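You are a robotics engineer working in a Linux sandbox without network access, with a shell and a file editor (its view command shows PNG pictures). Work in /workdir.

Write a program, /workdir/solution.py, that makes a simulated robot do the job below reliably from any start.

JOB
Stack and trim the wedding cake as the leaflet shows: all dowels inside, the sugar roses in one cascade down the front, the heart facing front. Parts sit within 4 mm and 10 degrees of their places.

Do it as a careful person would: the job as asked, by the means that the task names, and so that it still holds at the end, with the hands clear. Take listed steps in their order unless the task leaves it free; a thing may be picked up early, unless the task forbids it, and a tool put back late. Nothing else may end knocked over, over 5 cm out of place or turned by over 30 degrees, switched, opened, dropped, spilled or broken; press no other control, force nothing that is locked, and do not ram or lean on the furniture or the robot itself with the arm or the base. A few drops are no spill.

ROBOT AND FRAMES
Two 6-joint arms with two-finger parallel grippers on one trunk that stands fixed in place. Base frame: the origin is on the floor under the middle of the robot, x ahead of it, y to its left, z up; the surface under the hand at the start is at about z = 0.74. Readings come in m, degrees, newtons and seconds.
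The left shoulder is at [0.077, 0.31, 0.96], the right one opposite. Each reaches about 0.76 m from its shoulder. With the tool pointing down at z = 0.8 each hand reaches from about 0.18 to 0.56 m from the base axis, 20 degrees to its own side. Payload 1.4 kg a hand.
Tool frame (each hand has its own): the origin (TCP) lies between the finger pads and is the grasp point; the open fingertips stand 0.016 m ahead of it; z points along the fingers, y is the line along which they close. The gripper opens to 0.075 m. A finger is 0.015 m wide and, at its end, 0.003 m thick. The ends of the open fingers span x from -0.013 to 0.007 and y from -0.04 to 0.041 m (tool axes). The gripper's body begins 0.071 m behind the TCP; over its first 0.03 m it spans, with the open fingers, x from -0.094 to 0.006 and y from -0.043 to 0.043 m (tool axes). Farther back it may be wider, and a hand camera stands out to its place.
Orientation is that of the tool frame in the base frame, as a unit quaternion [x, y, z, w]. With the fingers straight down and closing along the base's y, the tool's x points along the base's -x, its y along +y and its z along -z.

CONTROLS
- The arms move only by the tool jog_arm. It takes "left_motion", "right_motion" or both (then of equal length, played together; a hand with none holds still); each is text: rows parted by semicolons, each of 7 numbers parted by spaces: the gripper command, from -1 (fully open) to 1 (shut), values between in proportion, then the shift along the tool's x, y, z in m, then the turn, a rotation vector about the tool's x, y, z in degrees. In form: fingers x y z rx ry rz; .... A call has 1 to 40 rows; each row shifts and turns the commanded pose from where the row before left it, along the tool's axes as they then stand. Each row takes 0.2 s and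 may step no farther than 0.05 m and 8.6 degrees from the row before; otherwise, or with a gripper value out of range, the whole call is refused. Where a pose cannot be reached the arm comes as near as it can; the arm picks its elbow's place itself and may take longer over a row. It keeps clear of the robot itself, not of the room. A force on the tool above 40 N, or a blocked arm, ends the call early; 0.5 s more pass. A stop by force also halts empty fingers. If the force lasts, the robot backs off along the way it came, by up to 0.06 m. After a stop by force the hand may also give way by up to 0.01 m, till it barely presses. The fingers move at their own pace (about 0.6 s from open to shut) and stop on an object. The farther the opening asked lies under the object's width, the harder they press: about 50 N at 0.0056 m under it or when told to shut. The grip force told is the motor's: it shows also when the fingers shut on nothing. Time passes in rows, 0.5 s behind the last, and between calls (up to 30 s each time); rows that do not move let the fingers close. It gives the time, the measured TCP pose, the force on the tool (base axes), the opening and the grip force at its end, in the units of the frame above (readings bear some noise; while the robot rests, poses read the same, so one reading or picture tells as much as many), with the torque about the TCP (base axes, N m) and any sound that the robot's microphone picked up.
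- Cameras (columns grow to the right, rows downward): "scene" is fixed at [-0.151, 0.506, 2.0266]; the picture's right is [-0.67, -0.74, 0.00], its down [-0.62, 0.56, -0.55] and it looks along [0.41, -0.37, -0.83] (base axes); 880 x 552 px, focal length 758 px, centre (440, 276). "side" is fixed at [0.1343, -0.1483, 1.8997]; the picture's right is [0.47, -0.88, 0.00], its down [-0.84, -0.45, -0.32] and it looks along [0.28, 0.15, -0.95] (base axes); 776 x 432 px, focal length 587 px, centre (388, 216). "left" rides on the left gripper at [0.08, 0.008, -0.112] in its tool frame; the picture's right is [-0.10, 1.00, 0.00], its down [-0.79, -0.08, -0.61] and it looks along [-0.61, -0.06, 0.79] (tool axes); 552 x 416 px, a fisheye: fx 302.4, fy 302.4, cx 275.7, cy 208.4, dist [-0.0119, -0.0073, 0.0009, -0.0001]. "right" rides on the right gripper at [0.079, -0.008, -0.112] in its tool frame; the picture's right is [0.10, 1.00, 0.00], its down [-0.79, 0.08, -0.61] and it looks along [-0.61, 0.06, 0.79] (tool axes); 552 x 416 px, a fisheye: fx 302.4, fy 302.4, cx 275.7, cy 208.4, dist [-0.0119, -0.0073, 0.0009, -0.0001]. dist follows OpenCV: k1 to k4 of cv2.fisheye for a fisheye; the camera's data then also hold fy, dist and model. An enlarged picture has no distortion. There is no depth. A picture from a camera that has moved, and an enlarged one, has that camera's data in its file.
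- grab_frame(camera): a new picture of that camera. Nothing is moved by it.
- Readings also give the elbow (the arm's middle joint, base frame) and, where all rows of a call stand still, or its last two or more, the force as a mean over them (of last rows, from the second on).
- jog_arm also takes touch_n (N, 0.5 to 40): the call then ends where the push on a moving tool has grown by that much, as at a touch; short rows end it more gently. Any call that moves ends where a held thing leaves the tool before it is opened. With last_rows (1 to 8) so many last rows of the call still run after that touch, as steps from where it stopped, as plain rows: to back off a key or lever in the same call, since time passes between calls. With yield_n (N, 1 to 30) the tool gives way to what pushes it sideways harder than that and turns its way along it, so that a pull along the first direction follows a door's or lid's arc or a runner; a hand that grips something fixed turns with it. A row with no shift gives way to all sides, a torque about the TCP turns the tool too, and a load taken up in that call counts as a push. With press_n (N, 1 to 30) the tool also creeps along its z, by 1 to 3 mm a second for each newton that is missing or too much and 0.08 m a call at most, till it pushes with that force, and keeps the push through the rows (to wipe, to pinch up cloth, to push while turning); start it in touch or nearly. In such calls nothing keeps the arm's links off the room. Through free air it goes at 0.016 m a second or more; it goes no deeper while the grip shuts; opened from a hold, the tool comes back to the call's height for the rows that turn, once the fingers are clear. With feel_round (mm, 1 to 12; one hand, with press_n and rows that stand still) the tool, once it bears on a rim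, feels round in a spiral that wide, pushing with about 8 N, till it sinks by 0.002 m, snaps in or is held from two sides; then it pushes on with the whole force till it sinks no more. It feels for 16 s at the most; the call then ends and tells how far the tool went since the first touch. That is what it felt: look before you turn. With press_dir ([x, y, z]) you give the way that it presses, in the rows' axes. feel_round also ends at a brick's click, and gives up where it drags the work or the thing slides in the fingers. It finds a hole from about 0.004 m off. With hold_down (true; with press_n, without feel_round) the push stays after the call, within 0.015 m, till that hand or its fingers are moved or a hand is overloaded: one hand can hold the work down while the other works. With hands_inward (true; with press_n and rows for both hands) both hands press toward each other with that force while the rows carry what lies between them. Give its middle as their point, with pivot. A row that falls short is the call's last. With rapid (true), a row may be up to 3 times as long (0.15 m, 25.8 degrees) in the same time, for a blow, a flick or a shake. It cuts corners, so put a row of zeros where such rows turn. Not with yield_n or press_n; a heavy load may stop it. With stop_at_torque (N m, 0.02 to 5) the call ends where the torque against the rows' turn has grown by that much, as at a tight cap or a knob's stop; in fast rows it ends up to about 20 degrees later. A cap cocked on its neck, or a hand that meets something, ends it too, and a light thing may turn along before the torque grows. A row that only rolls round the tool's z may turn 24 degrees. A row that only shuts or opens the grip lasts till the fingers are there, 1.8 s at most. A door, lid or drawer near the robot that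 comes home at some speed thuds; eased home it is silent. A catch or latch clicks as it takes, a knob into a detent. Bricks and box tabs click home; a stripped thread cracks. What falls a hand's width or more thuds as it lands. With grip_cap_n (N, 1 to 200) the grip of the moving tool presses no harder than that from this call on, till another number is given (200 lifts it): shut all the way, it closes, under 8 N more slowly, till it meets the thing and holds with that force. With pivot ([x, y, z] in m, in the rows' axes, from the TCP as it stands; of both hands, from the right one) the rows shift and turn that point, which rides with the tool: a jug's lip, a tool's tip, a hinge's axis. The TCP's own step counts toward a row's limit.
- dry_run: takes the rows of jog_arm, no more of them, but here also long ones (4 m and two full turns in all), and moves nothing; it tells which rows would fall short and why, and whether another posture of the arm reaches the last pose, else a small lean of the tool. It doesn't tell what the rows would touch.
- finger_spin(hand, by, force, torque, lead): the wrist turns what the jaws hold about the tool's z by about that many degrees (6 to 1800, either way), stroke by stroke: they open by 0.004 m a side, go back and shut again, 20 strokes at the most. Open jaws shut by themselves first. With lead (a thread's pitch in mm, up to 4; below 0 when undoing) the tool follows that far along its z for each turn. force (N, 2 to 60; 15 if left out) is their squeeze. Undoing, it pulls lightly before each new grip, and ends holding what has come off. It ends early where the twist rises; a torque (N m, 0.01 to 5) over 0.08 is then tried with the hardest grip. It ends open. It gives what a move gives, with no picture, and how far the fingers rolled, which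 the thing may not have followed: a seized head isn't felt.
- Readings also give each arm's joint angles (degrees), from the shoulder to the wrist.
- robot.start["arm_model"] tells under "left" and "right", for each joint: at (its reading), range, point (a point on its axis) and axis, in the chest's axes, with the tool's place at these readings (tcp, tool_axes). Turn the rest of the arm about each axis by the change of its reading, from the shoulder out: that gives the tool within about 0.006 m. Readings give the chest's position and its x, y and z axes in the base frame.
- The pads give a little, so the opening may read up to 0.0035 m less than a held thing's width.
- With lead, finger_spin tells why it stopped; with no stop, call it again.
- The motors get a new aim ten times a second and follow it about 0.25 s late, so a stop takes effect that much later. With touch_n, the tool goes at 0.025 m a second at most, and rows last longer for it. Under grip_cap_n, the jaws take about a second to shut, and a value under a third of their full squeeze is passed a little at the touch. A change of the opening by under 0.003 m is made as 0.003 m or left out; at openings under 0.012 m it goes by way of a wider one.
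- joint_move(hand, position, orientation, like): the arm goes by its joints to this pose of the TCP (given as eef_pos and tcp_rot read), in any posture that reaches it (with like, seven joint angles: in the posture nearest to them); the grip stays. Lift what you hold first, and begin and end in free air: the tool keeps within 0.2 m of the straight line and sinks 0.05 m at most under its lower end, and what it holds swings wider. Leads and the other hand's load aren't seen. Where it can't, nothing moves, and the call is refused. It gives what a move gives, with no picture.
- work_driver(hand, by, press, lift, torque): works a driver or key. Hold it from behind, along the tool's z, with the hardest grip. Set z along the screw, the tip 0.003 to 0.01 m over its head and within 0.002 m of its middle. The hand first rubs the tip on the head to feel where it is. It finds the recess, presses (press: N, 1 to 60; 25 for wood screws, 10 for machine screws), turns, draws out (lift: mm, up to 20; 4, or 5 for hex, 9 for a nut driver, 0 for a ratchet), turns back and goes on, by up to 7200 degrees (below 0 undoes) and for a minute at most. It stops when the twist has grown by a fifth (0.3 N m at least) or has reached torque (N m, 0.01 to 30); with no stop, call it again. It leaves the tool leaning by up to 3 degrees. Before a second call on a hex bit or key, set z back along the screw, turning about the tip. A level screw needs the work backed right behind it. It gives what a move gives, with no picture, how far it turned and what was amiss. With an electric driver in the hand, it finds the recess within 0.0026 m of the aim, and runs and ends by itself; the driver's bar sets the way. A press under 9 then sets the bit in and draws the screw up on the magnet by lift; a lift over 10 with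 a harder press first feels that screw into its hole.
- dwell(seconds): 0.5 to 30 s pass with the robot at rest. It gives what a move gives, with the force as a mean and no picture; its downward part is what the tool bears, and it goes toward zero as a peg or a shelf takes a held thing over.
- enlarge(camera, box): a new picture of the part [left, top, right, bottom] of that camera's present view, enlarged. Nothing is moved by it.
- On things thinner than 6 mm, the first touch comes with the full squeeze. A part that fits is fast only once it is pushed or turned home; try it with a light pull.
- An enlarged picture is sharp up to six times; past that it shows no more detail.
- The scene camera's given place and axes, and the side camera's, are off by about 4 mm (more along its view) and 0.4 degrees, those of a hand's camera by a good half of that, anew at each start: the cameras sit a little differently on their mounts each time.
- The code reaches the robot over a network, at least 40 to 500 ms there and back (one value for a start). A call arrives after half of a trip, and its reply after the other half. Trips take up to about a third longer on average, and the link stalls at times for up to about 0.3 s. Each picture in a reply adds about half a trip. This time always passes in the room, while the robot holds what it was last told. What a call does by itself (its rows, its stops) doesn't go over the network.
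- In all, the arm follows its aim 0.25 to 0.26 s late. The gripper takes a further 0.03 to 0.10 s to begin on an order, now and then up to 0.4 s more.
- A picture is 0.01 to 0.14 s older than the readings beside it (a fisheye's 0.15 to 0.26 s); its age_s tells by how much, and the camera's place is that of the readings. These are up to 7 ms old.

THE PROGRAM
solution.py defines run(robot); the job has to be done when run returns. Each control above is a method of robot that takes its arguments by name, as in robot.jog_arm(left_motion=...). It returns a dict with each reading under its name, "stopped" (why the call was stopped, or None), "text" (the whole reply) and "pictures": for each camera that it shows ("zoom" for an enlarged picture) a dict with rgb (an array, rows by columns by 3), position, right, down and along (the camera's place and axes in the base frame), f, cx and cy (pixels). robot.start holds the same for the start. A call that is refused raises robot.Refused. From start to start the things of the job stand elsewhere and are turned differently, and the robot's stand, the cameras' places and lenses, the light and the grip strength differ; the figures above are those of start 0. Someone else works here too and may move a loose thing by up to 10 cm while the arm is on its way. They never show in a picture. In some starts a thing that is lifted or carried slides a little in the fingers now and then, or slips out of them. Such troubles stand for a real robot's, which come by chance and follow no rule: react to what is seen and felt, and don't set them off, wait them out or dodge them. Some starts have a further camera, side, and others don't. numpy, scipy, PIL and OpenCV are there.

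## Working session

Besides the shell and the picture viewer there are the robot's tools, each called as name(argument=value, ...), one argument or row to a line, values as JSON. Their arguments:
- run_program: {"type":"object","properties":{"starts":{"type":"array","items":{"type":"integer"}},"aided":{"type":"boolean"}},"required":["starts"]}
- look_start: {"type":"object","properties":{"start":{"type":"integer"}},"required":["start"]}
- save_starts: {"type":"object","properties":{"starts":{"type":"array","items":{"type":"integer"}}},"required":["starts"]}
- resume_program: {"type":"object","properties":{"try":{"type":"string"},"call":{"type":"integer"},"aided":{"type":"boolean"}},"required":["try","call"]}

Start 0 reads:
time: 0.0
left_eef_pos: [0.2736, 0.4542, 1.0071]
left_tcp_rot: [-0.004, 1.0, 0.005, -0.001]
left_force: [-0.9, 0.4, -0.3]
left_torque: [-0.01, 0.01, 0.01]
left_grip_width: 0.075
left_finger_force: 0.2
left_joint angles: [-30.6, 6.2, 0.0, 91.9, 81.7, 90.6, -30.3]
left_elbow: [0.1019, 0.3251, 1.222]
right_eef_pos: [0.2527, -0.4733, 1.0067]
right_tcp_rot: [0.003, 1.0, -0.01, -0.001]
right_force: [0.6, -0.4, 0.1]
right_torque: [-0.02, 0.01, 0.02]
right_grip_width: 0.075
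right_finger_force: 0.0
right_joint angles: [-35.7, 4.3, 0.0, 94.1, 81.0, 91.1, -35.3]
right_elbow: [0.092, -0.323, 1.2229]
chest position: [-0.0001, 0.0, 0.9599]
chest axes: [[1.0, 0.0, 0.0], [0.0, 1.0, 0.0], [0.0, 0.0, 1.0]]
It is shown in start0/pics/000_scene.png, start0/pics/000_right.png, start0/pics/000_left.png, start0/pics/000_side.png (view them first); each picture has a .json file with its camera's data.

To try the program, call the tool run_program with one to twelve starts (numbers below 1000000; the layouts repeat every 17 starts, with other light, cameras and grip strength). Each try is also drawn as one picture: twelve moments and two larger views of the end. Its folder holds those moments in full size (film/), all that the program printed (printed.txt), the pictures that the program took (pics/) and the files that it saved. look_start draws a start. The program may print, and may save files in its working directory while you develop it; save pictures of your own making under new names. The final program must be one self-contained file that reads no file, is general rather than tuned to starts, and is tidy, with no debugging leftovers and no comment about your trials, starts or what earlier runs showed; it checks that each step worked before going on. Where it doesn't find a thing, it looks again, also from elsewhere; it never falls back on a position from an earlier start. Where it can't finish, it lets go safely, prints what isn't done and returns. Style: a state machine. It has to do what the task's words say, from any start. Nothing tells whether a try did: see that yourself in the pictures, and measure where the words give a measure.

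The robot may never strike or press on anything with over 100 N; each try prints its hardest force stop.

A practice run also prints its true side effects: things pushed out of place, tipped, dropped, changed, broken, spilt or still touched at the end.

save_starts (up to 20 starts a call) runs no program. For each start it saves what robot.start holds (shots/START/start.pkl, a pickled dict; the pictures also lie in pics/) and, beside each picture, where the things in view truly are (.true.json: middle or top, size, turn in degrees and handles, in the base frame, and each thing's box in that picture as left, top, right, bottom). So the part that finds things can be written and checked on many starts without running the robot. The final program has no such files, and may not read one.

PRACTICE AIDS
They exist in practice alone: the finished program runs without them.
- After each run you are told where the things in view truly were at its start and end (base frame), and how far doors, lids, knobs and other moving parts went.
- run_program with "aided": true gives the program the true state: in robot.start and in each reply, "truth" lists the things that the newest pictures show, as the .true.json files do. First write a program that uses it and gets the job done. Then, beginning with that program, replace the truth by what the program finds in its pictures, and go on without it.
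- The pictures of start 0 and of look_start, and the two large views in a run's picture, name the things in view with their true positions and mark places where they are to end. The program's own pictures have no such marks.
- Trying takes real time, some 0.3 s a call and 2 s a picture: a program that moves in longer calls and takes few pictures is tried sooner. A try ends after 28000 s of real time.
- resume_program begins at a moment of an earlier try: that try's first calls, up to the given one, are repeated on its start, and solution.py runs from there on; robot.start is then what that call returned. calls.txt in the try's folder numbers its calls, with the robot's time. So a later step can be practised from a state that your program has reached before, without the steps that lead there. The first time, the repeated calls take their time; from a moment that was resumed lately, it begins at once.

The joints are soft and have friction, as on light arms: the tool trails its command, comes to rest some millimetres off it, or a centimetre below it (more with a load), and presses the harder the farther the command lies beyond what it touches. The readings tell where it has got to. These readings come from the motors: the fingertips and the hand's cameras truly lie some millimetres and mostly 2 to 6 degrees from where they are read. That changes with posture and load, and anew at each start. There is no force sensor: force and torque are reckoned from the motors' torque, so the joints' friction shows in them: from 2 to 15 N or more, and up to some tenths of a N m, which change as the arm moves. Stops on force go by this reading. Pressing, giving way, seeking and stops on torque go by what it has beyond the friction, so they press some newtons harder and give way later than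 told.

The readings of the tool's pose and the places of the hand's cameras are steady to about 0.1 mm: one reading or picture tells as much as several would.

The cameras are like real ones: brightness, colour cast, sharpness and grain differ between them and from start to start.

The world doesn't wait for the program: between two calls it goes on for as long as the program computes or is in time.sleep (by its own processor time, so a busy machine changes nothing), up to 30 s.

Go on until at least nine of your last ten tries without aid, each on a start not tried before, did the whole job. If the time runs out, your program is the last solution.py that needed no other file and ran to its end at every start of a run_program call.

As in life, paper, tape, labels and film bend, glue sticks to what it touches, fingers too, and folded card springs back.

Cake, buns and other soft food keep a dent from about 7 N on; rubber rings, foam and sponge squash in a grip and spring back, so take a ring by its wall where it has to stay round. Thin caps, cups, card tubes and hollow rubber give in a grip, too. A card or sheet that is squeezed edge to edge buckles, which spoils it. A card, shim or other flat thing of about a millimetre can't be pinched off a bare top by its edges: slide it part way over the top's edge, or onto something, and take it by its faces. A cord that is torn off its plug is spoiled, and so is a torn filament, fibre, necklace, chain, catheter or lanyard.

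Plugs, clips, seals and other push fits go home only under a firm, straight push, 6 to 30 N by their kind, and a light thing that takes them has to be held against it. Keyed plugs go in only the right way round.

```bash
cd /workdir; ls -laR . | head -60; cat start0/pics/*.json; nproc; python3 -c "import cv2, scipy, numpy, sys; print(cv2.__version__, scipy.__version__, numpy.__version__, sys.version)"
```

```text
.:
total 16
drwxr-xr-x  4 agent agent 4096 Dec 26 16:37 .
drwxr-xr-x 22 root  root  4096 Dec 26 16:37 ..
drwxr-xr-x  2 agent agent 4096 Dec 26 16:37 pics
drwxr-xr-x  3 agent agent 4096 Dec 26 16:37 start0

./pics:
total 8
drwxr-xr-x 2 agent agent 4096 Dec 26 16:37 .
drwxr-xr-x 4 agent agent 4096 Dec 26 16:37 ..

./start0:
total 12
drwxr-xr-x 3 agent agent 4096 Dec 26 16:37 .
drwxr-xr-x 4 agent agent 4096 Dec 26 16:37 ..
drwxr-xr-x 2 agent agent 4096 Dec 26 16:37 pics

./start0/pics:
total 1740
drwxr-xr-x 2 agent agent   4096 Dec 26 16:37 .
drwxr-xr-x 3 agent agent   4096 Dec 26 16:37 ..
-rw-r--r-- 1 agent agent    277 Jan  1  1970 000_left.json
-rw-r--r-- 1 agent agent 319324 Jan  1  1970 000_left.png
-rw-r--r-- 1 agent agent    276 Jan  1  1970 000_right.json
-rw-r--r-- 1 agent agent 289104 Jan  1  1970 000_right.png
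-rw-r--r-- 1 agent agent    197 Jan  1  1970 000_scene.json
-rw-r--r-- 1 agent agent 644853 Jan  1  1970 000_scene.png
-rw-r--r-- 1 agent agent    199 Jan  1  1970 000_side.json
-rw-r--r-- 1 agent agent 496763 Jan  1  1970 000_side.png
{"position": [0.1937, 0.4604, 1.1193], "right": [0.0914, 0.9958, 0.0115], "down": [0.7883, -0.0794, 0.6101], "along": [0.6084, -0.0466, -0.7922], "f": 302.4, "cx": 275.7, "cy": 208.4, "fy": 302.4, "dist": [-0.0119, -0.0073, 0.0009, -0.0001], "model": "fisheye", "age_s": 0.202}{"position": [0.173, -0.4778, 1.1189], "right": [-0.0916, 0.9956, -0.0202], "down": [0.7888, 0.085, 0.6088], "along": [0.6079, 0.0399, -0.7931], "f": 302.4, "cx": 275.7, "cy": 208.4, "fy": 302.4, "dist": [-0.0119, -0.0073, 0.0009, -0.0001], "model": "fisheye", "age_s": 0.218}{"position": [-0.151, 0.506, 2.0266], "right": [-0.669, -0.7433, 0.0], "down": [-0.6184, 0.5567, -0.5547], "along": [0.4122, -0.3711, -0.8321], "f": 758.3, "cx": 440.0, "cy": 276.0, "age_s": 0.067}{"position": [0.1343, -0.1483, 1.8997], "right": [0.4703, -0.8825, 0.0], "down": [-0.8373, -0.4462, -0.3159], "along": [0.2788, 0.1486, -0.9488], "f": 586.8, "cx": 388.0, "cy": 216.0, "age_s": 0.111}2
4.12.0 1.16.1 2.3.5 3.13.15 (main, Aug  5 2026, 12:25:43) [GCC 15.3.0]
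```

View /workdir/start0/pics/000_scene.png

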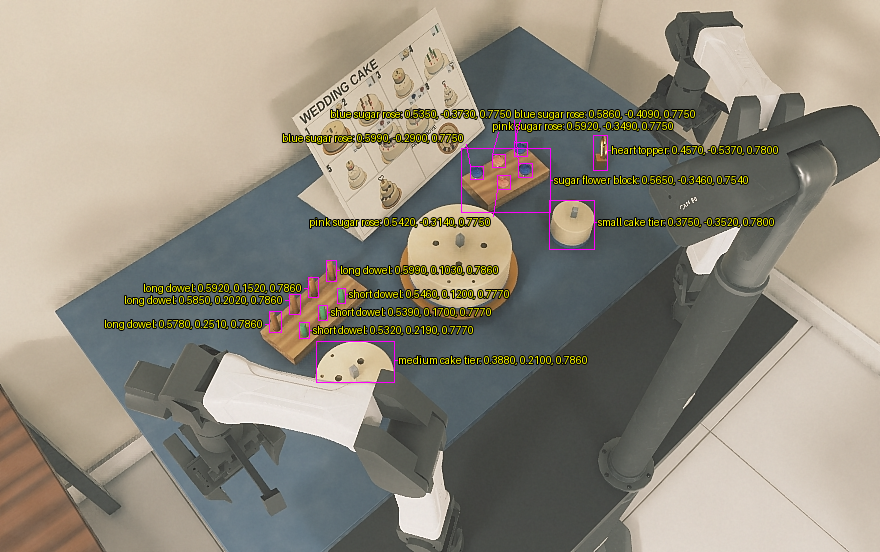

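View /workdir/start0/pics/000_side.png

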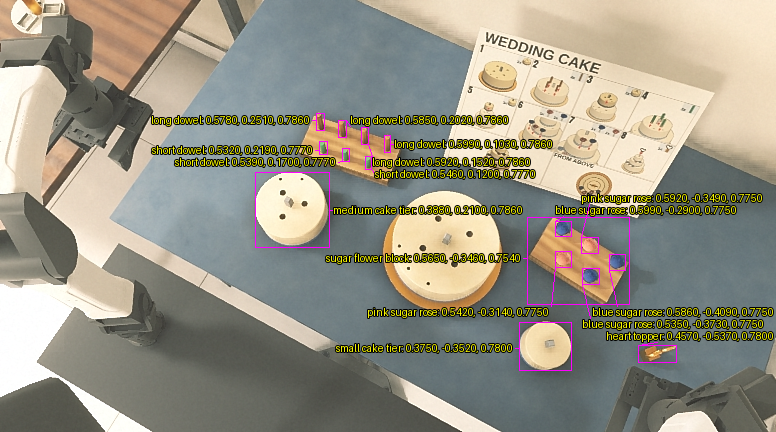

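View /workdir/start0/pics/000_left.png

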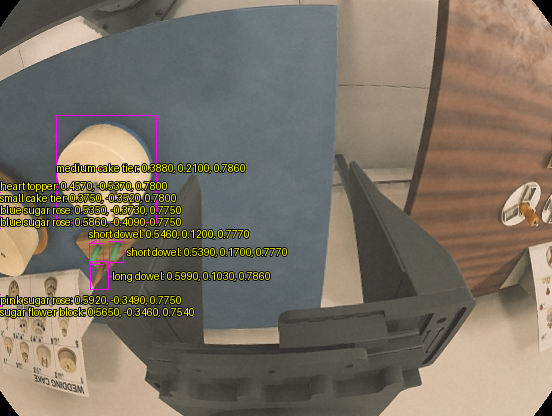

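View /workdir/start0/pics/000_right.png

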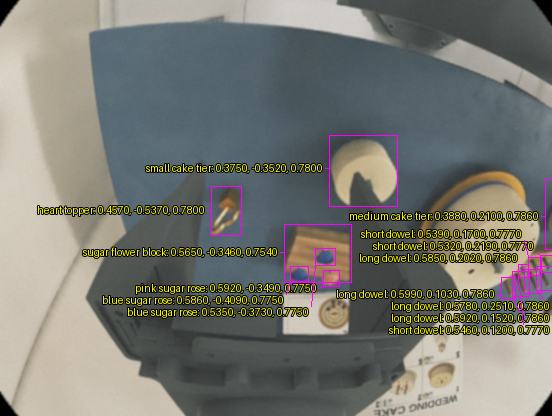

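save_starts(
  starts=[0,1,2,3,4,5,6,7,8,9,10,11,12,13,14,15,16],
)

```text
shots/0: start.pkl, pics/000_scene.true.json, pics/000_right.true.json, pics/000_left.true.json, pics/000_side.true.json
shots/1: start.pkl, pics/000_scene.true.json, pics/000_right.true.json, pics/000_left.true.json, pics/000_side.true.json
shots/2: start.pkl, pics/000_scene.true.json, pics/000_right.true.json, pics/000_left.true.json, pics/000_side.true.json
shots/3: start.pkl, pics/000_scene.true.json, pics/000_right.true.json, pics/000_left.true.json, pics/000_side.true.json
shots/4: start.pkl, pics/000_scene.true.json, pics/000_right.true.json, pics/000_left.true.json, pics/000_side.true.json
shots/5: start.pkl, pics/000_scene.true.json, pics/000_right.true.json, pics/000_left.true.json, pics/000_side.true.json
shots/6: start.pkl, pics/000_scene.true.json, pics/000_right.true.json, pics/000_left.true.json, pics/000_side.true.json
shots/7: start.pkl, pics/000_scene.true.json, pics/000_right.true.json, pics/000_left.true.json, pics/000_side.true.json
shots/8: start.pkl, pics/000_scene.true.json, pics/000_right.true.json, pics/000_left.true.json, pics/000_side.true.json
shots/9: start.pkl, pics/000_scene.true.json, pics/000_right.true.json, pics/000_left.true.json, pics/000_side.true.json
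shots/10: start.pkl, pics/000_scene.true.json, pics/000_right.true.json, pics/000_left.true.json, pics/000_side.true.json
shots/11: start.pkl, pics/000_scene.true.json, pics/000_right.true.json, pics/000_left.true.json, pics/000_side.true.json
shots/12: start.pkl, pics/000_scene.true.json, pics/000_right.true.json, pics/000_left.true.json, pics/000_side.true.json
shots/13: start.pkl, pics/000_scene.true.json, pics/000_right.true.json, pics/000_left.true.json, pics/000_side.true.json
shots/14: start.pkl, pics/000_scene.true.json, pics/000_right.true.json, pics/000_left.true.json, pics/000_side.true.json
shots/15: start.pkl, pics/000_scene.true.json, pics/000_right.true.json, pics/000_left.true.json, pics/000_side.true.json
shots/16: start.pkl, pics/000_scene.true.json, pics/000_right.true.json, pics/000_left.true.json, pics/000_side.true.json
```

```bash
cd /workdir; ls -R shots | head -40; cat shots/0/pics/*scene.true.json; python3 -c "
import pickle
d=pickle.load(open('shots/0/start.pkl','rb'))
for k,v in d.items():
    if k!='pictures': print(k, repr(v))
for k,v in d['pictures'].items(): print(k, {a:b for a,b in v.items() if a!='rgb'})
"
```

```text
shots:
0
1
10
11
12
13
14
15
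16
2
3
4
5
6
7
8
9

shots/0:
pics
start.pkl

shots/0/pics:
000_left.json
000_left.png
000_left.true.json
000_right.json
000_right.png
000_right.true.json
000_scene.json
000_scene.png
000_scene.true.json
000_side.json
000_side.png
000_side.true.json

shots/1:
pics
start.pkl
{"time_s": 0.0, "things": [{"name": "long dowel", "centre": [0.578, 0.251, 0.786], "size": [0.012, 0.012, 0.076], "yaw": -82.0, "tilt": 0, "foot_top_z": [0.748, 0.824], "box": [269, 311, 281, 332]}, {"name": "long dowel", "centre": [0.585, 0.202, 0.786], "size": [0.012, 0.012, 0.076], "yaw": -82.0, "tilt": 0, "foot_top_z": [0.748, 0.824], "box": [289, 294, 300, 314]}, {"name": "long dowel", "centre": [0.592, 0.152, 0.786], "size": [0.012, 0.012, 0.076], "yaw": -82.0, "tilt": 0, "foot_top_z": [0.748, 0.824], "box": [308, 277, 318, 297]}, {"name": "long dowel", "centre": [0.599, 0.103, 0.786], "size": [0.012, 0.012, 0.076], "yaw": -82.0, "tilt": 0, "foot_top_z": [0.748, 0.824], "box": [326, 260, 336, 281]}, {"name": "medium cake tier", "centre": [0.388, 0.21, 0.786], "size": [0.14, 0.14, 0.092], "yaw": 90.0, "tilt": 0, "foot_top_z": [0.74, 0.832], "box": [316, 341, 394, 382]}, {"name": "short dowel", "centre": [0.532, 0.219, 0.777], "size": [0.012, 0.012, 0.058], "yaw": -82.0, "tilt": 0, "foot_top_z": [0.748, 0.806], "box": [299, 322, 309, 338]}, {"name": "short dowel", "centre": [0.539, 0.17, 0.777], "size": [0.012, 0.012, 0.058], "yaw": -82.0, "tilt": 0, "foot_top_z": [0.748, 0.806], "box": [318, 305, 327, 320]}, {"name": "short dowel", "centre": [0.546, 0.12, 0.777], "size": [0.012, 0.012, 0.058], "yaw": -82.0, "tilt": 0, "foot_top_z": [0.748, 0.806], "box": [337, 288, 345, 303]}, {"name": "small cake tier", "centre": [0.375, -0.352, 0.78], "size": [0.085, 0.085, 0.08], "yaw": -147.0, "tilt": 0, "foot_top_z":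 [0.74, 0.82], "box": [549, 200, 594, 249]}, {"name": "blue sugar rose", "centre": [0.599, -0.29, 0.775], "size": [0.031, 0.031, 0.046], "yaw": -96.0, "tilt": 0, "foot_top_z": [0.752, 0.798], "box": [470, 166, 483, 179]}, {"name": "pink sugar rose", "centre": [0.592, -0.349, 0.775], "size": [0.031, 0.031, 0.046], "yaw": -96.0, "tilt": 0, "foot_top_z": [0.752, 0.798], "box": [492, 154, 505, 167]}, {"name": "blue sugar rose", "centre": [0.586, -0.409, 0.775], "size": [0.031, 0.031, 0.046], "yaw": -96.0, "tilt": 0, "foot_top_z": [0.752, 0.798], "box": [514, 142, 527, 156]}, {"name": "pink sugar rose", "centre": [0.542, -0.314, 0.775], "size": [0.031, 0.031, 0.046], "yaw": -96.0, "tilt": 0, "foot_top_z": [0.752, 0.798], "box": [497, 175, 510, 189]}, {"name": "blue sugar rose", "centre": [0.535, -0.373, 0.775], "size": [0.031, 0.031, 0.046], "yaw": -96.0, "tilt": 0, "foot_top_z": [0.752, 0.798], "box": [518, 163, 532, 177]}, {"name": "heart topper", "centre": [0.457, -0.537, 0.78], "size": [0.061, 0.022, 0.081], "yaw": 138.0, "tilt": 0, "foot_top_z": [0.74, 0.821], "box": [593, 135, 607, 170]}, {"name": "sugar flower block", "centre": [0.565, -0.346, 0.754], "size": [0.17, 0.095, 0.028], "yaw": -96.0, "tilt": 0, "foot_top_z": [0.74, 0.768], "box": [461, 148, 550, 212]}]}stopped None
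text 'time: 0.0\nleft_eef_pos: [0.2736, 0.4542, 1.0071]\nleft_tcp_rot: [-0.004, 1.0, 0.005, -0.001]\nleft_force: [-0.9, 0.4, -0.3]\nleft_torque: [-0.01, 0.01, 0.01]\nleft_grip_width: 0.075\nleft_finger_force: 0.2\nleft_joint angles: [-30.6, 6.2, 0.0, 91.9, 81.7, 90.6, -30.3]\nleft_elbow: [0.1019, 0.3251, 1.222]\nright_eef_pos: [0.2527, -0.4733, 1.0067]\nright_tcp_rot: [0.003, 1.0, -0.01, -0.001]\nright_force: [0.6, -0.4, 0.1]\nright_torque: [-0.02, 0.01, 0.02]\nright_grip_width: 0.075\nright_finger_force: 0.0\nright_joint angles: [-35.7, 4.3, 0.0, 94.1, 81.0, 91.1, -35.3]\nright_elbow: [0.092, -0.323, 1.2229]\nchest position: [-0.0001, 0.0, 0.9599]\nchest axes: [[1.0, 0.0, 0.0], [0.0, 1.0, 0.0], [0.0, 0.0, 1.0]]'
time 0.0
left_eef_pos [0.2736, 0.4542, 1.0071]
left_tcp_rot [-0.004, 1.0, 0.005, -0.001]
left_force [-0.9, 0.4, -0.3]
left_torque [-0.01, 0.01, 0.01]
left_grip_width 0.075
left_finger_force 0.2
left_joint angles [-30.6, 6.2, 0.0, 91.9, 81.7, 90.6, -30.3]
left_elbow [0.1019, 0.3251, 1.222]
right_eef_pos [0.2527, -0.4733, 1.0067]
right_tcp_rot [0.003, 1.0, -0.01, -0.001]
right_force [0.6, -0.4, 0.1]
right_torque [-0.02, 0.01, 0.02]
right_grip_width 0.075
right_finger_force 0.0
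right_joint angles [-35.7, 4.3, 0.0, 94.1, 81.0, 91.1, -35.3]
right_elbow [0.092, -0.323, 1.2229]
chest position [-0.0001, 0.0, 0.9599]
chest axes [[1.0, 0.0, 0.0], [0.0, 1.0, 0.0], [0.0, 0.0, 1.0]]
arm_model {'left': {'at': [-30.65, 6.2, 0.0, 91.88, 81.68, 90.59, -30.3], 'range': [[-148.0, 173.0], [-88.0, 118.0], [0.0, 0.0], [2.0, 175.0], [-88.0, 88.0], [2.0, 178.0], [-118.0, 118.0]], 'point': [[0.06, 0.3, -0.0409], [0.0772, 0.3102, 0.0], [0.0772, 0.3102, 0.0], [0.1018, 0.3247, 0.2625], [0.3177, 0.4527, 0.2874], [0.352, 0.473, 0.2136], [0.3179, 0.4532, 0.1781]], 'axis': [[0.0, 0.0, -1.0], [-0.5097, 0.8603, 0.0], [0.0, 0.0, 0.0], [-0.5097, 0.8603, 0.0], [-0.5097, 0.8603, 0.0], [0.8603, 0.5097, 0.0043], [0.0016, -0.011, 0.9999]], 'slides': [False, False, False, False, False, False, False], 'tcp': [0.2737, 0.4544, 0.0472], 'tool_axes': [[-1.0, -0.0061, 0.0015], [-0.0061, 0.9999, 0.011], [-0.0016, 0.011, -0.9999]]}, 'right': {'at': [-35.67, 4.3, 0.0, 94.1, 81.01, 91.06, -35.33], 'range': [[-148.0, 173.0], [-88.0, 118.0], [0.0, 0.0], [2.0, 175.0], [-88.0, 88.0], [2.0, 178.0], [-118.0, 118.0]], 'point': [[0.06, -0.3, -0.0409], [0.0763, -0.3116, 0.0], [0.0763, -0.3116, 0.0], [0.0923, -0.3232, 0.2633], [0.2964, -0.4696, 0.2868], [0.3291, -0.4931, 0.2132], [0.2969, -0.4708, 0.1775]], 'axis': [[0.0, 0.0, 1.0], [0.5831, 0.8124, 0.0], [0.0, 0.0, 0.0], [0.5831, 0.8124, 0.0], [0.5831, 0.8124, 0.0], [-0.8123, 0.5831, -0.0102], [-0.0025, -0.021, -0.9998]], 'slides': [False, False, False, False, False, False, False], 'tcp': [0.2526, -0.4733, 0.0467], 'tool_axes': [[-1.0, 0.006, 0.0023], [0.006, 0.9998, -0.021], [-0.0025, -0.021, -0.9998]]}}
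scene {'position': array([-0.151 ,  0.506 ,  2.0266]), 'right': array([-0.669 , -0.7433,  0.    ]), 'down': array([-0.6184,  0.5567, -0.5547]), 'along': array([ 0.4122, -0.3711, -0.8321]), 'f': 758.3, 'cx': 440.0, 'cy': 276.0, 'age_s': 0.067}
right {'position': array([ 0.173 , -0.4778,  1.1189]), 'right': array([-0.0916,  0.9956, -0.0202]), 'down': array([0.7888, 0.085 , 0.6088]), 'along': array([ 0.6079,  0.0399, -0.7931]), 'f': 302.4, 'cx': 275.7, 'cy': 208.4, 'fy': 302.4, 'dist': array([-0.0119, -0.0073,  0.0009, -0.0001]), 'model': 'fisheye', 'age_s': 0.218}
left {'position': array([0.1937, 0.4604, 1.1193]), 'right': array([0.0914, 0.9958, 0.0115]), 'down': array([ 0.7883, -0.0794,  0.6101]), 'along': array([ 0.6084, -0.0466, -0.7922]), 'f': 302.4, 'cx': 275.7, 'cy': 208.4, 'fy': 302.4, 'dist': array([-0.0119, -0.0073,  0.0009, -0.0001]), 'model': 'fisheye', 'age_s': 0.202}
side {'position': array([ 0.1343, -0.1483,  1.8997]), 'right': array([ 0.4703, -0.8825,  0.    ]), 'down': array([-0.8373, -0.4462, -0.3159]), 'along': array([ 0.2788,  0.1486, -0.9488]), 'f': 586.8, 'cx': 388.0, 'cy': 216.0, 'age_s': 0.111}
```

```bash
cd /workdir; mkdir -p tools my; cat > tools/mont.py <<'E'
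import sys, numpy as np, cv2
def mont(ims, cols, size=None):
    if size: ims=[cv2.resize(i,size,interpolation=cv2.INTER_AREA if i.shape[1]>size[0] else cv2.INTER_CUBIC) for i in ims]
    h=max(i.shape[0] for i in ims); w=max(i.shape[1] for i in ims)
    rows=(len(ims)+cols-1)//cols
    o=np.zeros((rows*h,cols*w,3),np.uint8)
    for k,i in enumerate(ims):
        o[k//cols*h:k//cols*h+i.shape[0],k%cols*w:k%cols*w+i.shape[1]]=i
    return o
if __name__=='__main__':
    out=sys.argv[1]; cols=int(sys.argv[2]); sc=float(sys.argv[3])
    ims=[]
    for f in sys.argv[4:]:
        i=cv2.imread(f); i=cv2.resize(i,None,fx=sc,fy=sc,interpolation=cv2.INTER_AREA if sc<1 else cv2.INTER_CUBIC)
        cv2.putText(i,f[-24:],(4,14),0,0.45,(0,0,255),1)
        ims.append(i)
    cv2.imwrite(out,mont(ims,cols))
E
python3 tools/mont.py my/m1.png 3 0.7 shots/{1,2,3,4,5,6,7,8,9}/pics/000_scene.png
python3 tools/mont.py my/m2.png 3 0.7 shots/{10,11,12,13,14,15,16}/pics/000_scene.png
python3 - <<'E'
import json,glob
for s in range(17):
    T={}
    for f in glob.glob(f'shots/{s}/pics/*.true.json'):
        for t in json.load(open(f))['things']:
            T[(t['name'],tuple(t['centre']))]=t
    print(s)
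    import collections
    by=collections.defaultdict(list)
    for t in T.values(): by[t['name']].append(t)
    for n,ts in sorted(by.items()):
        print('  ',n,ts[0]['size'],ts[0]['yaw'],ts[0]['foot_top_z'],[t['centre'][:2] for t in ts])
E
```

```text
0
   blue sugar rose [0.031, 0.031, 0.046] -96.0 [0.752, 0.798] [[0.599, -0.29], [0.586, -0.409], [0.535, -0.373]]
   heart topper [0.061, 0.022, 0.081] 138.0 [0.74, 0.821] [[0.457, -0.537]]
   long dowel [0.012, 0.012, 0.076] -82.0 [0.748, 0.824] [[0.578, 0.251], [0.585, 0.202], [0.592, 0.152], [0.599, 0.103]]
   medium cake tier [0.14, 0.14, 0.092] 90.0 [0.74, 0.832] [[0.388, 0.21]]
   pink sugar rose [0.031, 0.031, 0.046] -96.0 [0.752, 0.798] [[0.592, -0.349], [0.542, -0.314]]
   short dowel [0.012, 0.012, 0.058] -82.0 [0.748, 0.806] [[0.532, 0.219], [0.539, 0.17], [0.546, 0.12]]
   small cake tier [0.085, 0.085, 0.08] -147.0 [0.74, 0.82] [[0.375, -0.352]]
   sugar flower block [0.17, 0.095, 0.028] -96.0 [0.74, 0.768] [[0.565, -0.346]]
1
   blue sugar rose [0.031, 0.031, 0.046] -92.0 [0.752, 0.798] [[0.54, -0.088], [0.535, -0.208], [0.482, -0.176]]
   heart topper [0.061, 0.022, 0.081] 102.0 [0.74, 0.821] [[0.539, -0.322]]
   long dowel [0.012, 0.012, 0.076] -85.0 [0.748, 0.824] [[0.52, 0.478], [0.524, 0.428], [0.528, 0.378], [0.532, 0.328]]
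   medium cake tier [0.14, 0.14, 0.092] -129.0 [0.74, 0.832] [[0.319, 0.457]]
   pink sugar rose [0.031, 0.031, 0.046] -92.0 [0.752, 0.798] [[0.538, -0.148], [0.485, -0.116]]
   short dowel [0.012, 0.012, 0.058] -85.0 [0.748, 0.806] [[0.472, 0.449], [0.476, 0.399], [0.481, 0.349]]
   small cake tier [0.085, 0.085, 0.08] -17.0 [0.74, 0.82] [[0.381, -0.116]]
   sugar flower block [0.17, 0.095, 0.028] -92.0 [0.74, 0.768] [[0.511, -0.147]]
2
   blue sugar rose [0.031, 0.031, 0.046] -115.0 [0.752, 0.798] [[0.529, -0.319], [0.478, -0.427], [0.442, -0.377]]
   heart topper [0.061, 0.022, 0.081] 169.0 [0.74, 0.821] [[0.588, -0.499]]
   large cake tier [0.236, 0.236, 0.14] -90.0 [0.74, 0.88] [[0.45, -0.1]]
   long dowel [0.012, 0.012, 0.076] -100.0 [0.748, 0.824] [[0.616, 0.224], [0.607, 0.175], [0.598, 0.126], [0.589, 0.077]]
   medium cake tier [0.14, 0.14, 0.092] -84.0 [0.74, 0.832] [[0.36, 0.12]]
   pink sugar rose [0.031, 0.031, 0.046] -115.0 [0.752, 0.798] [[0.504, -0.373], [0.468, -0.323]]
   short dowel [0.012, 0.012, 0.058] -100.0 [0.748, 0.806] [[0.562, 0.208], [0.554, 0.159], [0.545, 0.11]]
   small cake tier [0.085, 0.085, 0.08] -31.0 [0.74, 0.82] [[0.315, -0.431]]
3
   blue sugar rose [0.031, 0.031, 0.046] -81.0 [0.752, 0.798] [[0.545, -0.265], [0.565, -0.383], [0.507, -0.362]]
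   heart topper [0.061, 0.022, 0.081] -68.0 [0.74, 0.821] [[0.504, -0.502]]
   long dowel [0.012, 0.012, 0.076] -76.0 [0.748, 0.824] [[0.512, 0.267], [0.524, 0.219], [0.535, 0.17], [0.547, 0.122]]
   medium cake tier [0.14, 0.14, 0.092] 161.0 [0.74, 0.832] [[0.3, 0.215]]
   pink sugar rose [0.031, 0.031, 0.046] -81.0 [0.752, 0.798] [[0.555, -0.324], [0.497, -0.303]]
   short dowel [0.012, 0.012, 0.058] -76.0 [0.748, 0.806] [[0.469, 0.231], [0.481, 0.183], [0.493, 0.134]]
   small cake tier [0.085, 0.085, 0.08] 102.0 [0.74, 0.82] [[0.364, -0.358]]
   sugar flower block [0.17, 0.095, 0.028] -81.0 [0.74, 0.768] [[0.528, -0.328]]
4
   blue sugar rose [0.031, 0.031, 0.046] -99.0 [0.752, 0.798] [[0.447, -0.273], [0.429, -0.392], [0.38, -0.354]]
   heart topper [0.061, 0.022, 0.081] -16.0 [0.74, 0.821] [[0.602, -0.362]]
   long dowel [0.012, 0.012, 0.076] -101.0 [0.748, 0.824] [[0.618, 0.209], [0.609, 0.16], [0.6, 0.111], [0.591, 0.062]]
   medium cake tier [0.14, 0.14, 0.092] -16.0 [0.74, 0.832] [[0.323, 0.122]]
   pink sugar rose [0.031, 0.031, 0.046] -99.0 [0.752, 0.798] [[0.438, -0.332], [0.389, -0.295]]
   short dowel [0.012, 0.012, 0.058] -101.0 [0.748, 0.806] [[0.565, 0.194], [0.555, 0.144], [0.546, 0.095]]
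   small cake tier [0.085, 0.085, 0.08] -160.0 [0.74, 0.82] [[0.505, -0.52]]
   sugar flower block [0.17, 0.095, 0.028] -99.0 [0.74, 0.768] [[0.412, -0.328]]
5
   blue sugar rose [0.031, 0.031, 0.046] -104.0 [0.752, 0.798] [[0.591, -0.295], [0.561, -0.411], [0.516, -0.368]]
   heart topper [0.061, 0.022, 0.081] -122.0 [0.74, 0.821] [[0.384, -0.337]]
   long dowel [0.012, 0.012, 0.076] -88.0 [0.748, 0.824] [[0.589, 0.253], [0.59, 0.203], [0.592, 0.153], [0.593, 0.103]]
   medium cake tier [0.14, 0.14, 0.092] -130.0 [0.74, 0.832] [[0.38, 0.254]]
   pink sugar rose [0.031, 0.031, 0.046] -104.0 [0.752, 0.798] [[0.576, -0.353], [0.531, -0.31]]
   short dowel [0.012, 0.012, 0.058] -88.0 [0.748, 0.806] [[0.54, 0.227], [0.541, 0.177], [0.542, 0.127]]
   small cake tier [0.085, 0.085, 0.08] -84.0 [0.74, 0.82] [[0.309, -0.436]]
   sugar flower block [0.17, 0.095, 0.028] -104.0 [0.74, 0.768] [[0.55, -0.346]]
6
   blue sugar rose [0.031, 0.031, 0.046] -76.0 [0.752, 0.798] [[0.532, -0.226], [0.56, -0.343], [0.501, -0.326]]
   heart topper [0.061, 0.022, 0.081] 58.0 [0.74, 0.821] [[0.251, -0.439]]
   long dowel [0.012, 0.012, 0.076] -86.0 [0.748, 0.824] [[0.549, 0.301], [0.552, 0.251], [0.556, 0.201], [0.559, 0.151]]
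   medium cake tier [0.14, 0.14, 0.092] -18.0 [0.74, 0.832] [[0.324, 0.238]]
   pink sugar rose [0.031, 0.031, 0.046] -76.0 [0.752, 0.798] [[0.546, -0.285], [0.487, -0.268]]
   short dowel [0.012, 0.012, 0.058] -86.0 [0.748, 0.806] [[0.501, 0.272], [0.504, 0.223], [0.507, 0.173]]
   small cake tier [0.085, 0.085, 0.08] 82.0 [0.74, 0.82] [[0.374, -0.364]]
   sugar flower block [0.17, 0.095, 0.028] -76.0 [0.74, 0.768] [[0.52, -0.291]]
7
   blue sugar rose [0.031, 0.031, 0.046] -91.0 [0.752, 0.798] [[0.573, -0.135], [0.571, -0.255], [0.517, -0.224]]
   dowel block [0.2, 0.09, 0.028] -93.0 [0.74, 0.768] [[0.498, 0.3]]
   heart topper [0.061, 0.022, 0.081] -160.0 [0.74, 0.821] [[0.615, -0.325]]
   long dowel [0.012, 0.012, 0.076] -93.0 [0.748, 0.824] [[0.527, 0.374], [0.524, 0.324], [0.522, 0.274], [0.519, 0.224]]
   medium cake tier [0.14, 0.14, 0.092] -174.0 [0.74, 0.832] [[0.352, 0.268]]
   pink sugar rose [0.031, 0.031, 0.046] -91.0 [0.752, 0.798] [[0.572, -0.195], [0.518, -0.164]]
   short dowel [0.012, 0.012, 0.058] -93.0 [0.748, 0.806] [[0.476, 0.352], [0.473, 0.302], [0.471, 0.252]]
   small cake tier [0.085, 0.085, 0.08] -102.0 [0.74, 0.82] [[0.392, -0.224]]
8
   blue sugar rose [0.031, 0.031, 0.046] -73.0 [0.752, 0.798] [[0.482, -0.295], [0.516, -0.41], [0.456, -0.397]]
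   heart topper [0.061, 0.022, 0.081] 126.0 [0.74, 0.821] [[0.567, -0.543]]
   large cake tier [0.236, 0.236, 0.14] -90.0 [0.74, 0.88] [[0.45, -0.1]]
   long dowel [0.012, 0.012, 0.076] -100.0 [0.748, 0.824] [[0.595, 0.25], [0.586, 0.201], [0.577, 0.151], [0.569, 0.102]]
   medium cake tier [0.14, 0.14, 0.092] -43.0 [0.74, 0.832] [[0.339, 0.18]]
   pink sugar rose [0.031, 0.031, 0.046] -73.0 [0.752, 0.798] [[0.499, -0.353], [0.439, -0.339]]
   short dowel [0.012, 0.012, 0.058] -100.0 [0.748, 0.806] [[0.542, 0.234], [0.533, 0.185], [0.524, 0.136]]
   small cake tier [0.085, 0.085, 0.08] 175.0 [0.74, 0.82] [[0.27, -0.43]]
9
   blue sugar rose [0.031, 0.031, 0.046] -95.0 [0.752, 0.798] [[0.575, -0.24], [0.564, -0.36], [0.513, -0.325]]
   heart topper [0.061, 0.022, 0.081] 7.0 [0.74, 0.821] [[0.327, -0.346]]
   long dowel [0.012, 0.012, 0.076] -96.0 [0.748, 0.824] [[0.577, 0.265], [0.572, 0.215], [0.567, 0.165], [0.563, 0.116]]
   medium cake tier [0.14, 0.14, 0.092] 144.0 [0.74, 0.832] [[0.354, 0.316]]
   pink sugar rose [0.031, 0.031, 0.046] -95.0 [0.752, 0.798] [[0.569, -0.3], [0.518, -0.265]]
   short dowel [0.012, 0.012, 0.058] -96.0 [0.748, 0.806] [[0.525, 0.245], [0.52, 0.195], [0.515, 0.145]]
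   small cake tier [0.085, 0.085, 0.08] -5.0 [0.74, 0.82] [[0.613, -0.457]]
   sugar flower block [0.17, 0.095, 0.028] -95.0 [0.74, 0.768] [[0.543, -0.298]]
10
   blue sugar rose [0.031, 0.031, 0.046] -89.0 [0.752, 0.798] [[0.54, -0.109], [0.542, -0.229], [0.487, -0.2]]
   heart topper [0.061, 0.022, 0.081] 52.0 [0.74, 0.821] [[0.375, -0.162]]
   long dowel [0.012, 0.012, 0.076] -75.0 [0.748, 0.824] [[0.529, 0.393], [0.542, 0.345], [0.554, 0.297], [0.567, 0.248]]
   medium cake tier [0.14, 0.14, 0.092] 48.0 [0.74, 0.832] [[0.291, 0.289]]
   pink sugar rose [0.031, 0.031, 0.046] -89.0 [0.752, 0.798] [[0.541, -0.169], [0.486, -0.14]]
   short dowel [0.012, 0.012, 0.058] -75.0 [0.748, 0.806] [[0.487, 0.357], [0.5, 0.308], [0.512, 0.26]]
   small cake tier [0.085, 0.085, 0.08] -111.0 [0.74, 0.82] [[0.345, -0.392]]
   sugar flower block [0.17, 0.095, 0.028] -89.0 [0.74, 0.768] [[0.514, -0.169]]
11
   blue sugar rose [0.031, 0.031, 0.046] -88.0 [0.752, 0.798] [[0.607, -0.285], [0.61, -0.405], [0.555, -0.376]]
   heart topper [0.061, 0.022, 0.081] -93.0 [0.74, 0.821] [[0.472, -0.432]]
   long dowel [0.012, 0.012, 0.076] -62.0 [0.748, 0.824] [[0.543, 0.22], [0.566, 0.176], [0.59, 0.132], [0.613, 0.088]]
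   medium cake tier [0.14, 0.14, 0.092] 117.0 [0.74, 0.832] [[0.353, 0.223]]
   pink sugar rose [0.031, 0.031, 0.046] -88.0 [0.752, 0.798] [[0.608, -0.345], [0.553, -0.316]]
   short dowel [0.012, 0.012, 0.058] -62.0 [0.748, 0.806] [[0.511, 0.175], [0.534, 0.131], [0.558, 0.087]]
   small cake tier [0.085, 0.085, 0.08] 177.0 [0.74, 0.82] [[0.324, -0.382]]
   sugar flower block [0.17, 0.095, 0.028] -88.0 [0.74, 0.768] [[0.581, -0.345]]
12
   blue sugar rose [0.031, 0.031, 0.046] -77.0 [0.752, 0.798] [[0.571, -0.317], [0.598, -0.433], [0.539, -0.417]]
   heart topper [0.061, 0.022, 0.081] 161.0 [0.74, 0.821] [[0.424, -0.276]]
   long dowel [0.012, 0.012, 0.076] -90.0 [0.748, 0.824] [[0.601, 0.268], [0.601, 0.218], [0.601, 0.168], [0.601, 0.118]]
   medium cake tier [0.14, 0.14, 0.092] 97.0 [0.74, 0.832] [[0.395, 0.119]]
   pink sugar rose [0.031, 0.031, 0.046] -77.0 [0.752, 0.798] [[0.584, -0.375], [0.525, -0.358]]
   short dowel [0.012, 0.012, 0.058] -90.0 [0.748, 0.806] [[0.551, 0.243], [0.551, 0.193], [0.551, 0.143]]
   small cake tier [0.085, 0.085, 0.08] -1.0 [0.74, 0.82] [[0.316, -0.386]]
   sugar flower block [0.17, 0.095, 0.028] -77.0 [0.74, 0.768] [[0.558, -0.381]]
13
   blue sugar rose [0.031, 0.031, 0.046] -99.0 [0.752, 0.798] [[0.451, -0.249], [0.432, -0.367], [0.383, -0.329]]
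   heart topper [0.061, 0.022, 0.081] 87.0 [0.74, 0.821] [[0.265, -0.412]]
   large cake tier [0.236, 0.236, 0.14] -90.0 [0.74, 0.88] [[0.4, -0.05]]
   long dowel [0.012, 0.012, 0.076] -79.0 [0.748, 0.824] [[0.477, 0.302], [0.487, 0.253], [0.496, 0.204], [0.505, 0.155]]
   medium cake tier [0.14, 0.14, 0.092] 89.0 [0.74, 0.832] [[0.272, 0.156]]
   pink sugar rose [0.031, 0.031, 0.046] -99.0 [0.752, 0.798] [[0.441, -0.308], [0.393, -0.27]]
   short dowel [0.012, 0.012, 0.058] -79.0 [0.748, 0.806] [[0.433, 0.269], [0.442, 0.22], [0.451, 0.17]]
   small cake tier [0.085, 0.085, 0.08] -47.0 [0.74, 0.82] [[0.396, -0.544]]
14
   blue sugar rose [0.031, 0.031, 0.046] -89.0 [0.752, 0.798] [[0.557, -0.225], [0.559, -0.345], [0.504, -0.316]]
   heart topper [0.061, 0.022, 0.081] 125.0 [0.74, 0.821] [[0.414, -0.312]]
   long dowel [0.012, 0.012, 0.076] -97.0 [0.748, 0.824] [[0.598, 0.313], [0.592, 0.263], [0.585, 0.213], [0.579, 0.164]]
   medium cake tier [0.14, 0.14, 0.092] 6.0 [0.74, 0.832] [[0.352, 0.265]]
   pink sugar rose [0.031, 0.031, 0.046] -89.0 [0.752, 0.798] [[0.558, -0.285], [0.503, -0.256]]
   short dowel [0.012, 0.012, 0.058] -97.0 [0.748, 0.806] [[0.545, 0.294], [0.539, 0.245], [0.532, 0.195]]
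   small cake tier [0.085, 0.085, 0.08] -170.0 [0.74, 0.82] [[0.764, -0.307]]
   sugar flower block [0.17, 0.095, 0.028] -89.0 [0.74, 0.768] [[0.531, -0.285]]
15
   blue sugar rose [0.031, 0.031, 0.046] -81.0 [0.752, 0.798] [[0.491, -0.2], [0.51, -0.319], [0.452, -0.298]]
   heart topper [0.061, 0.022, 0.081] 86.0 [0.74, 0.821] [[0.575, -0.428]]
   large cake tier [0.236, 0.236, 0.14] -90.0 [0.74, 0.88] [[0.5, 0.0]]
   long dowel [0.012, 0.012, 0.076] -70.0 [0.748, 0.824] [[0.555, 0.382], [0.572, 0.335], [0.588, 0.288], [0.605, 0.241]]
   medium cake tier [0.14, 0.14, 0.092] -109.0 [0.74, 0.832] [[0.373, 0.23]]
   pink sugar rose [0.031, 0.031, 0.046] -81.0 [0.752, 0.798] [[0.5, -0.26], [0.442, -0.239]]
   short dowel [0.012, 0.012, 0.058] -70.0 [0.748, 0.806] [[0.516, 0.341], [0.533, 0.294], [0.55, 0.247]]
   small cake tier [0.085, 0.085, 0.08] -5.0 [0.74, 0.82] [[0.318, -0.101]]
16
   blue sugar rose [0.031, 0.031, 0.046] -84.0 [0.752, 0.798] [[0.551, -0.231], [0.563, -0.351], [0.506, -0.326]]
   heart topper [0.061, 0.022, 0.081] -176.0 [0.74, 0.821] [[0.357, -0.157]]
   long dowel [0.012, 0.012, 0.076] -80.0 [0.748, 0.824] [[0.562, 0.363], [0.571, 0.313], [0.58, 0.264], [0.588, 0.215]]
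   medium cake tier [0.14, 0.14, 0.092] 109.0 [0.74, 0.832] [[0.382, 0.274]]
   pink sugar rose [0.031, 0.031, 0.046] -84.0 [0.752, 0.798] [[0.557, -0.291], [0.5, -0.267]]
   short dowel [0.012, 0.012, 0.058] -80.0 [0.748, 0.806] [[0.517, 0.329], [0.526, 0.28], [0.535, 0.231]]
   small cake tier [0.085, 0.085, 0.08] 128.0 [0.74, 0.82] [[0.309, -0.422]]
   sugar flower block [0.17, 0.095, 0.028] -84.0 [0.74, 0.768] [[0.53, -0.294]]
```

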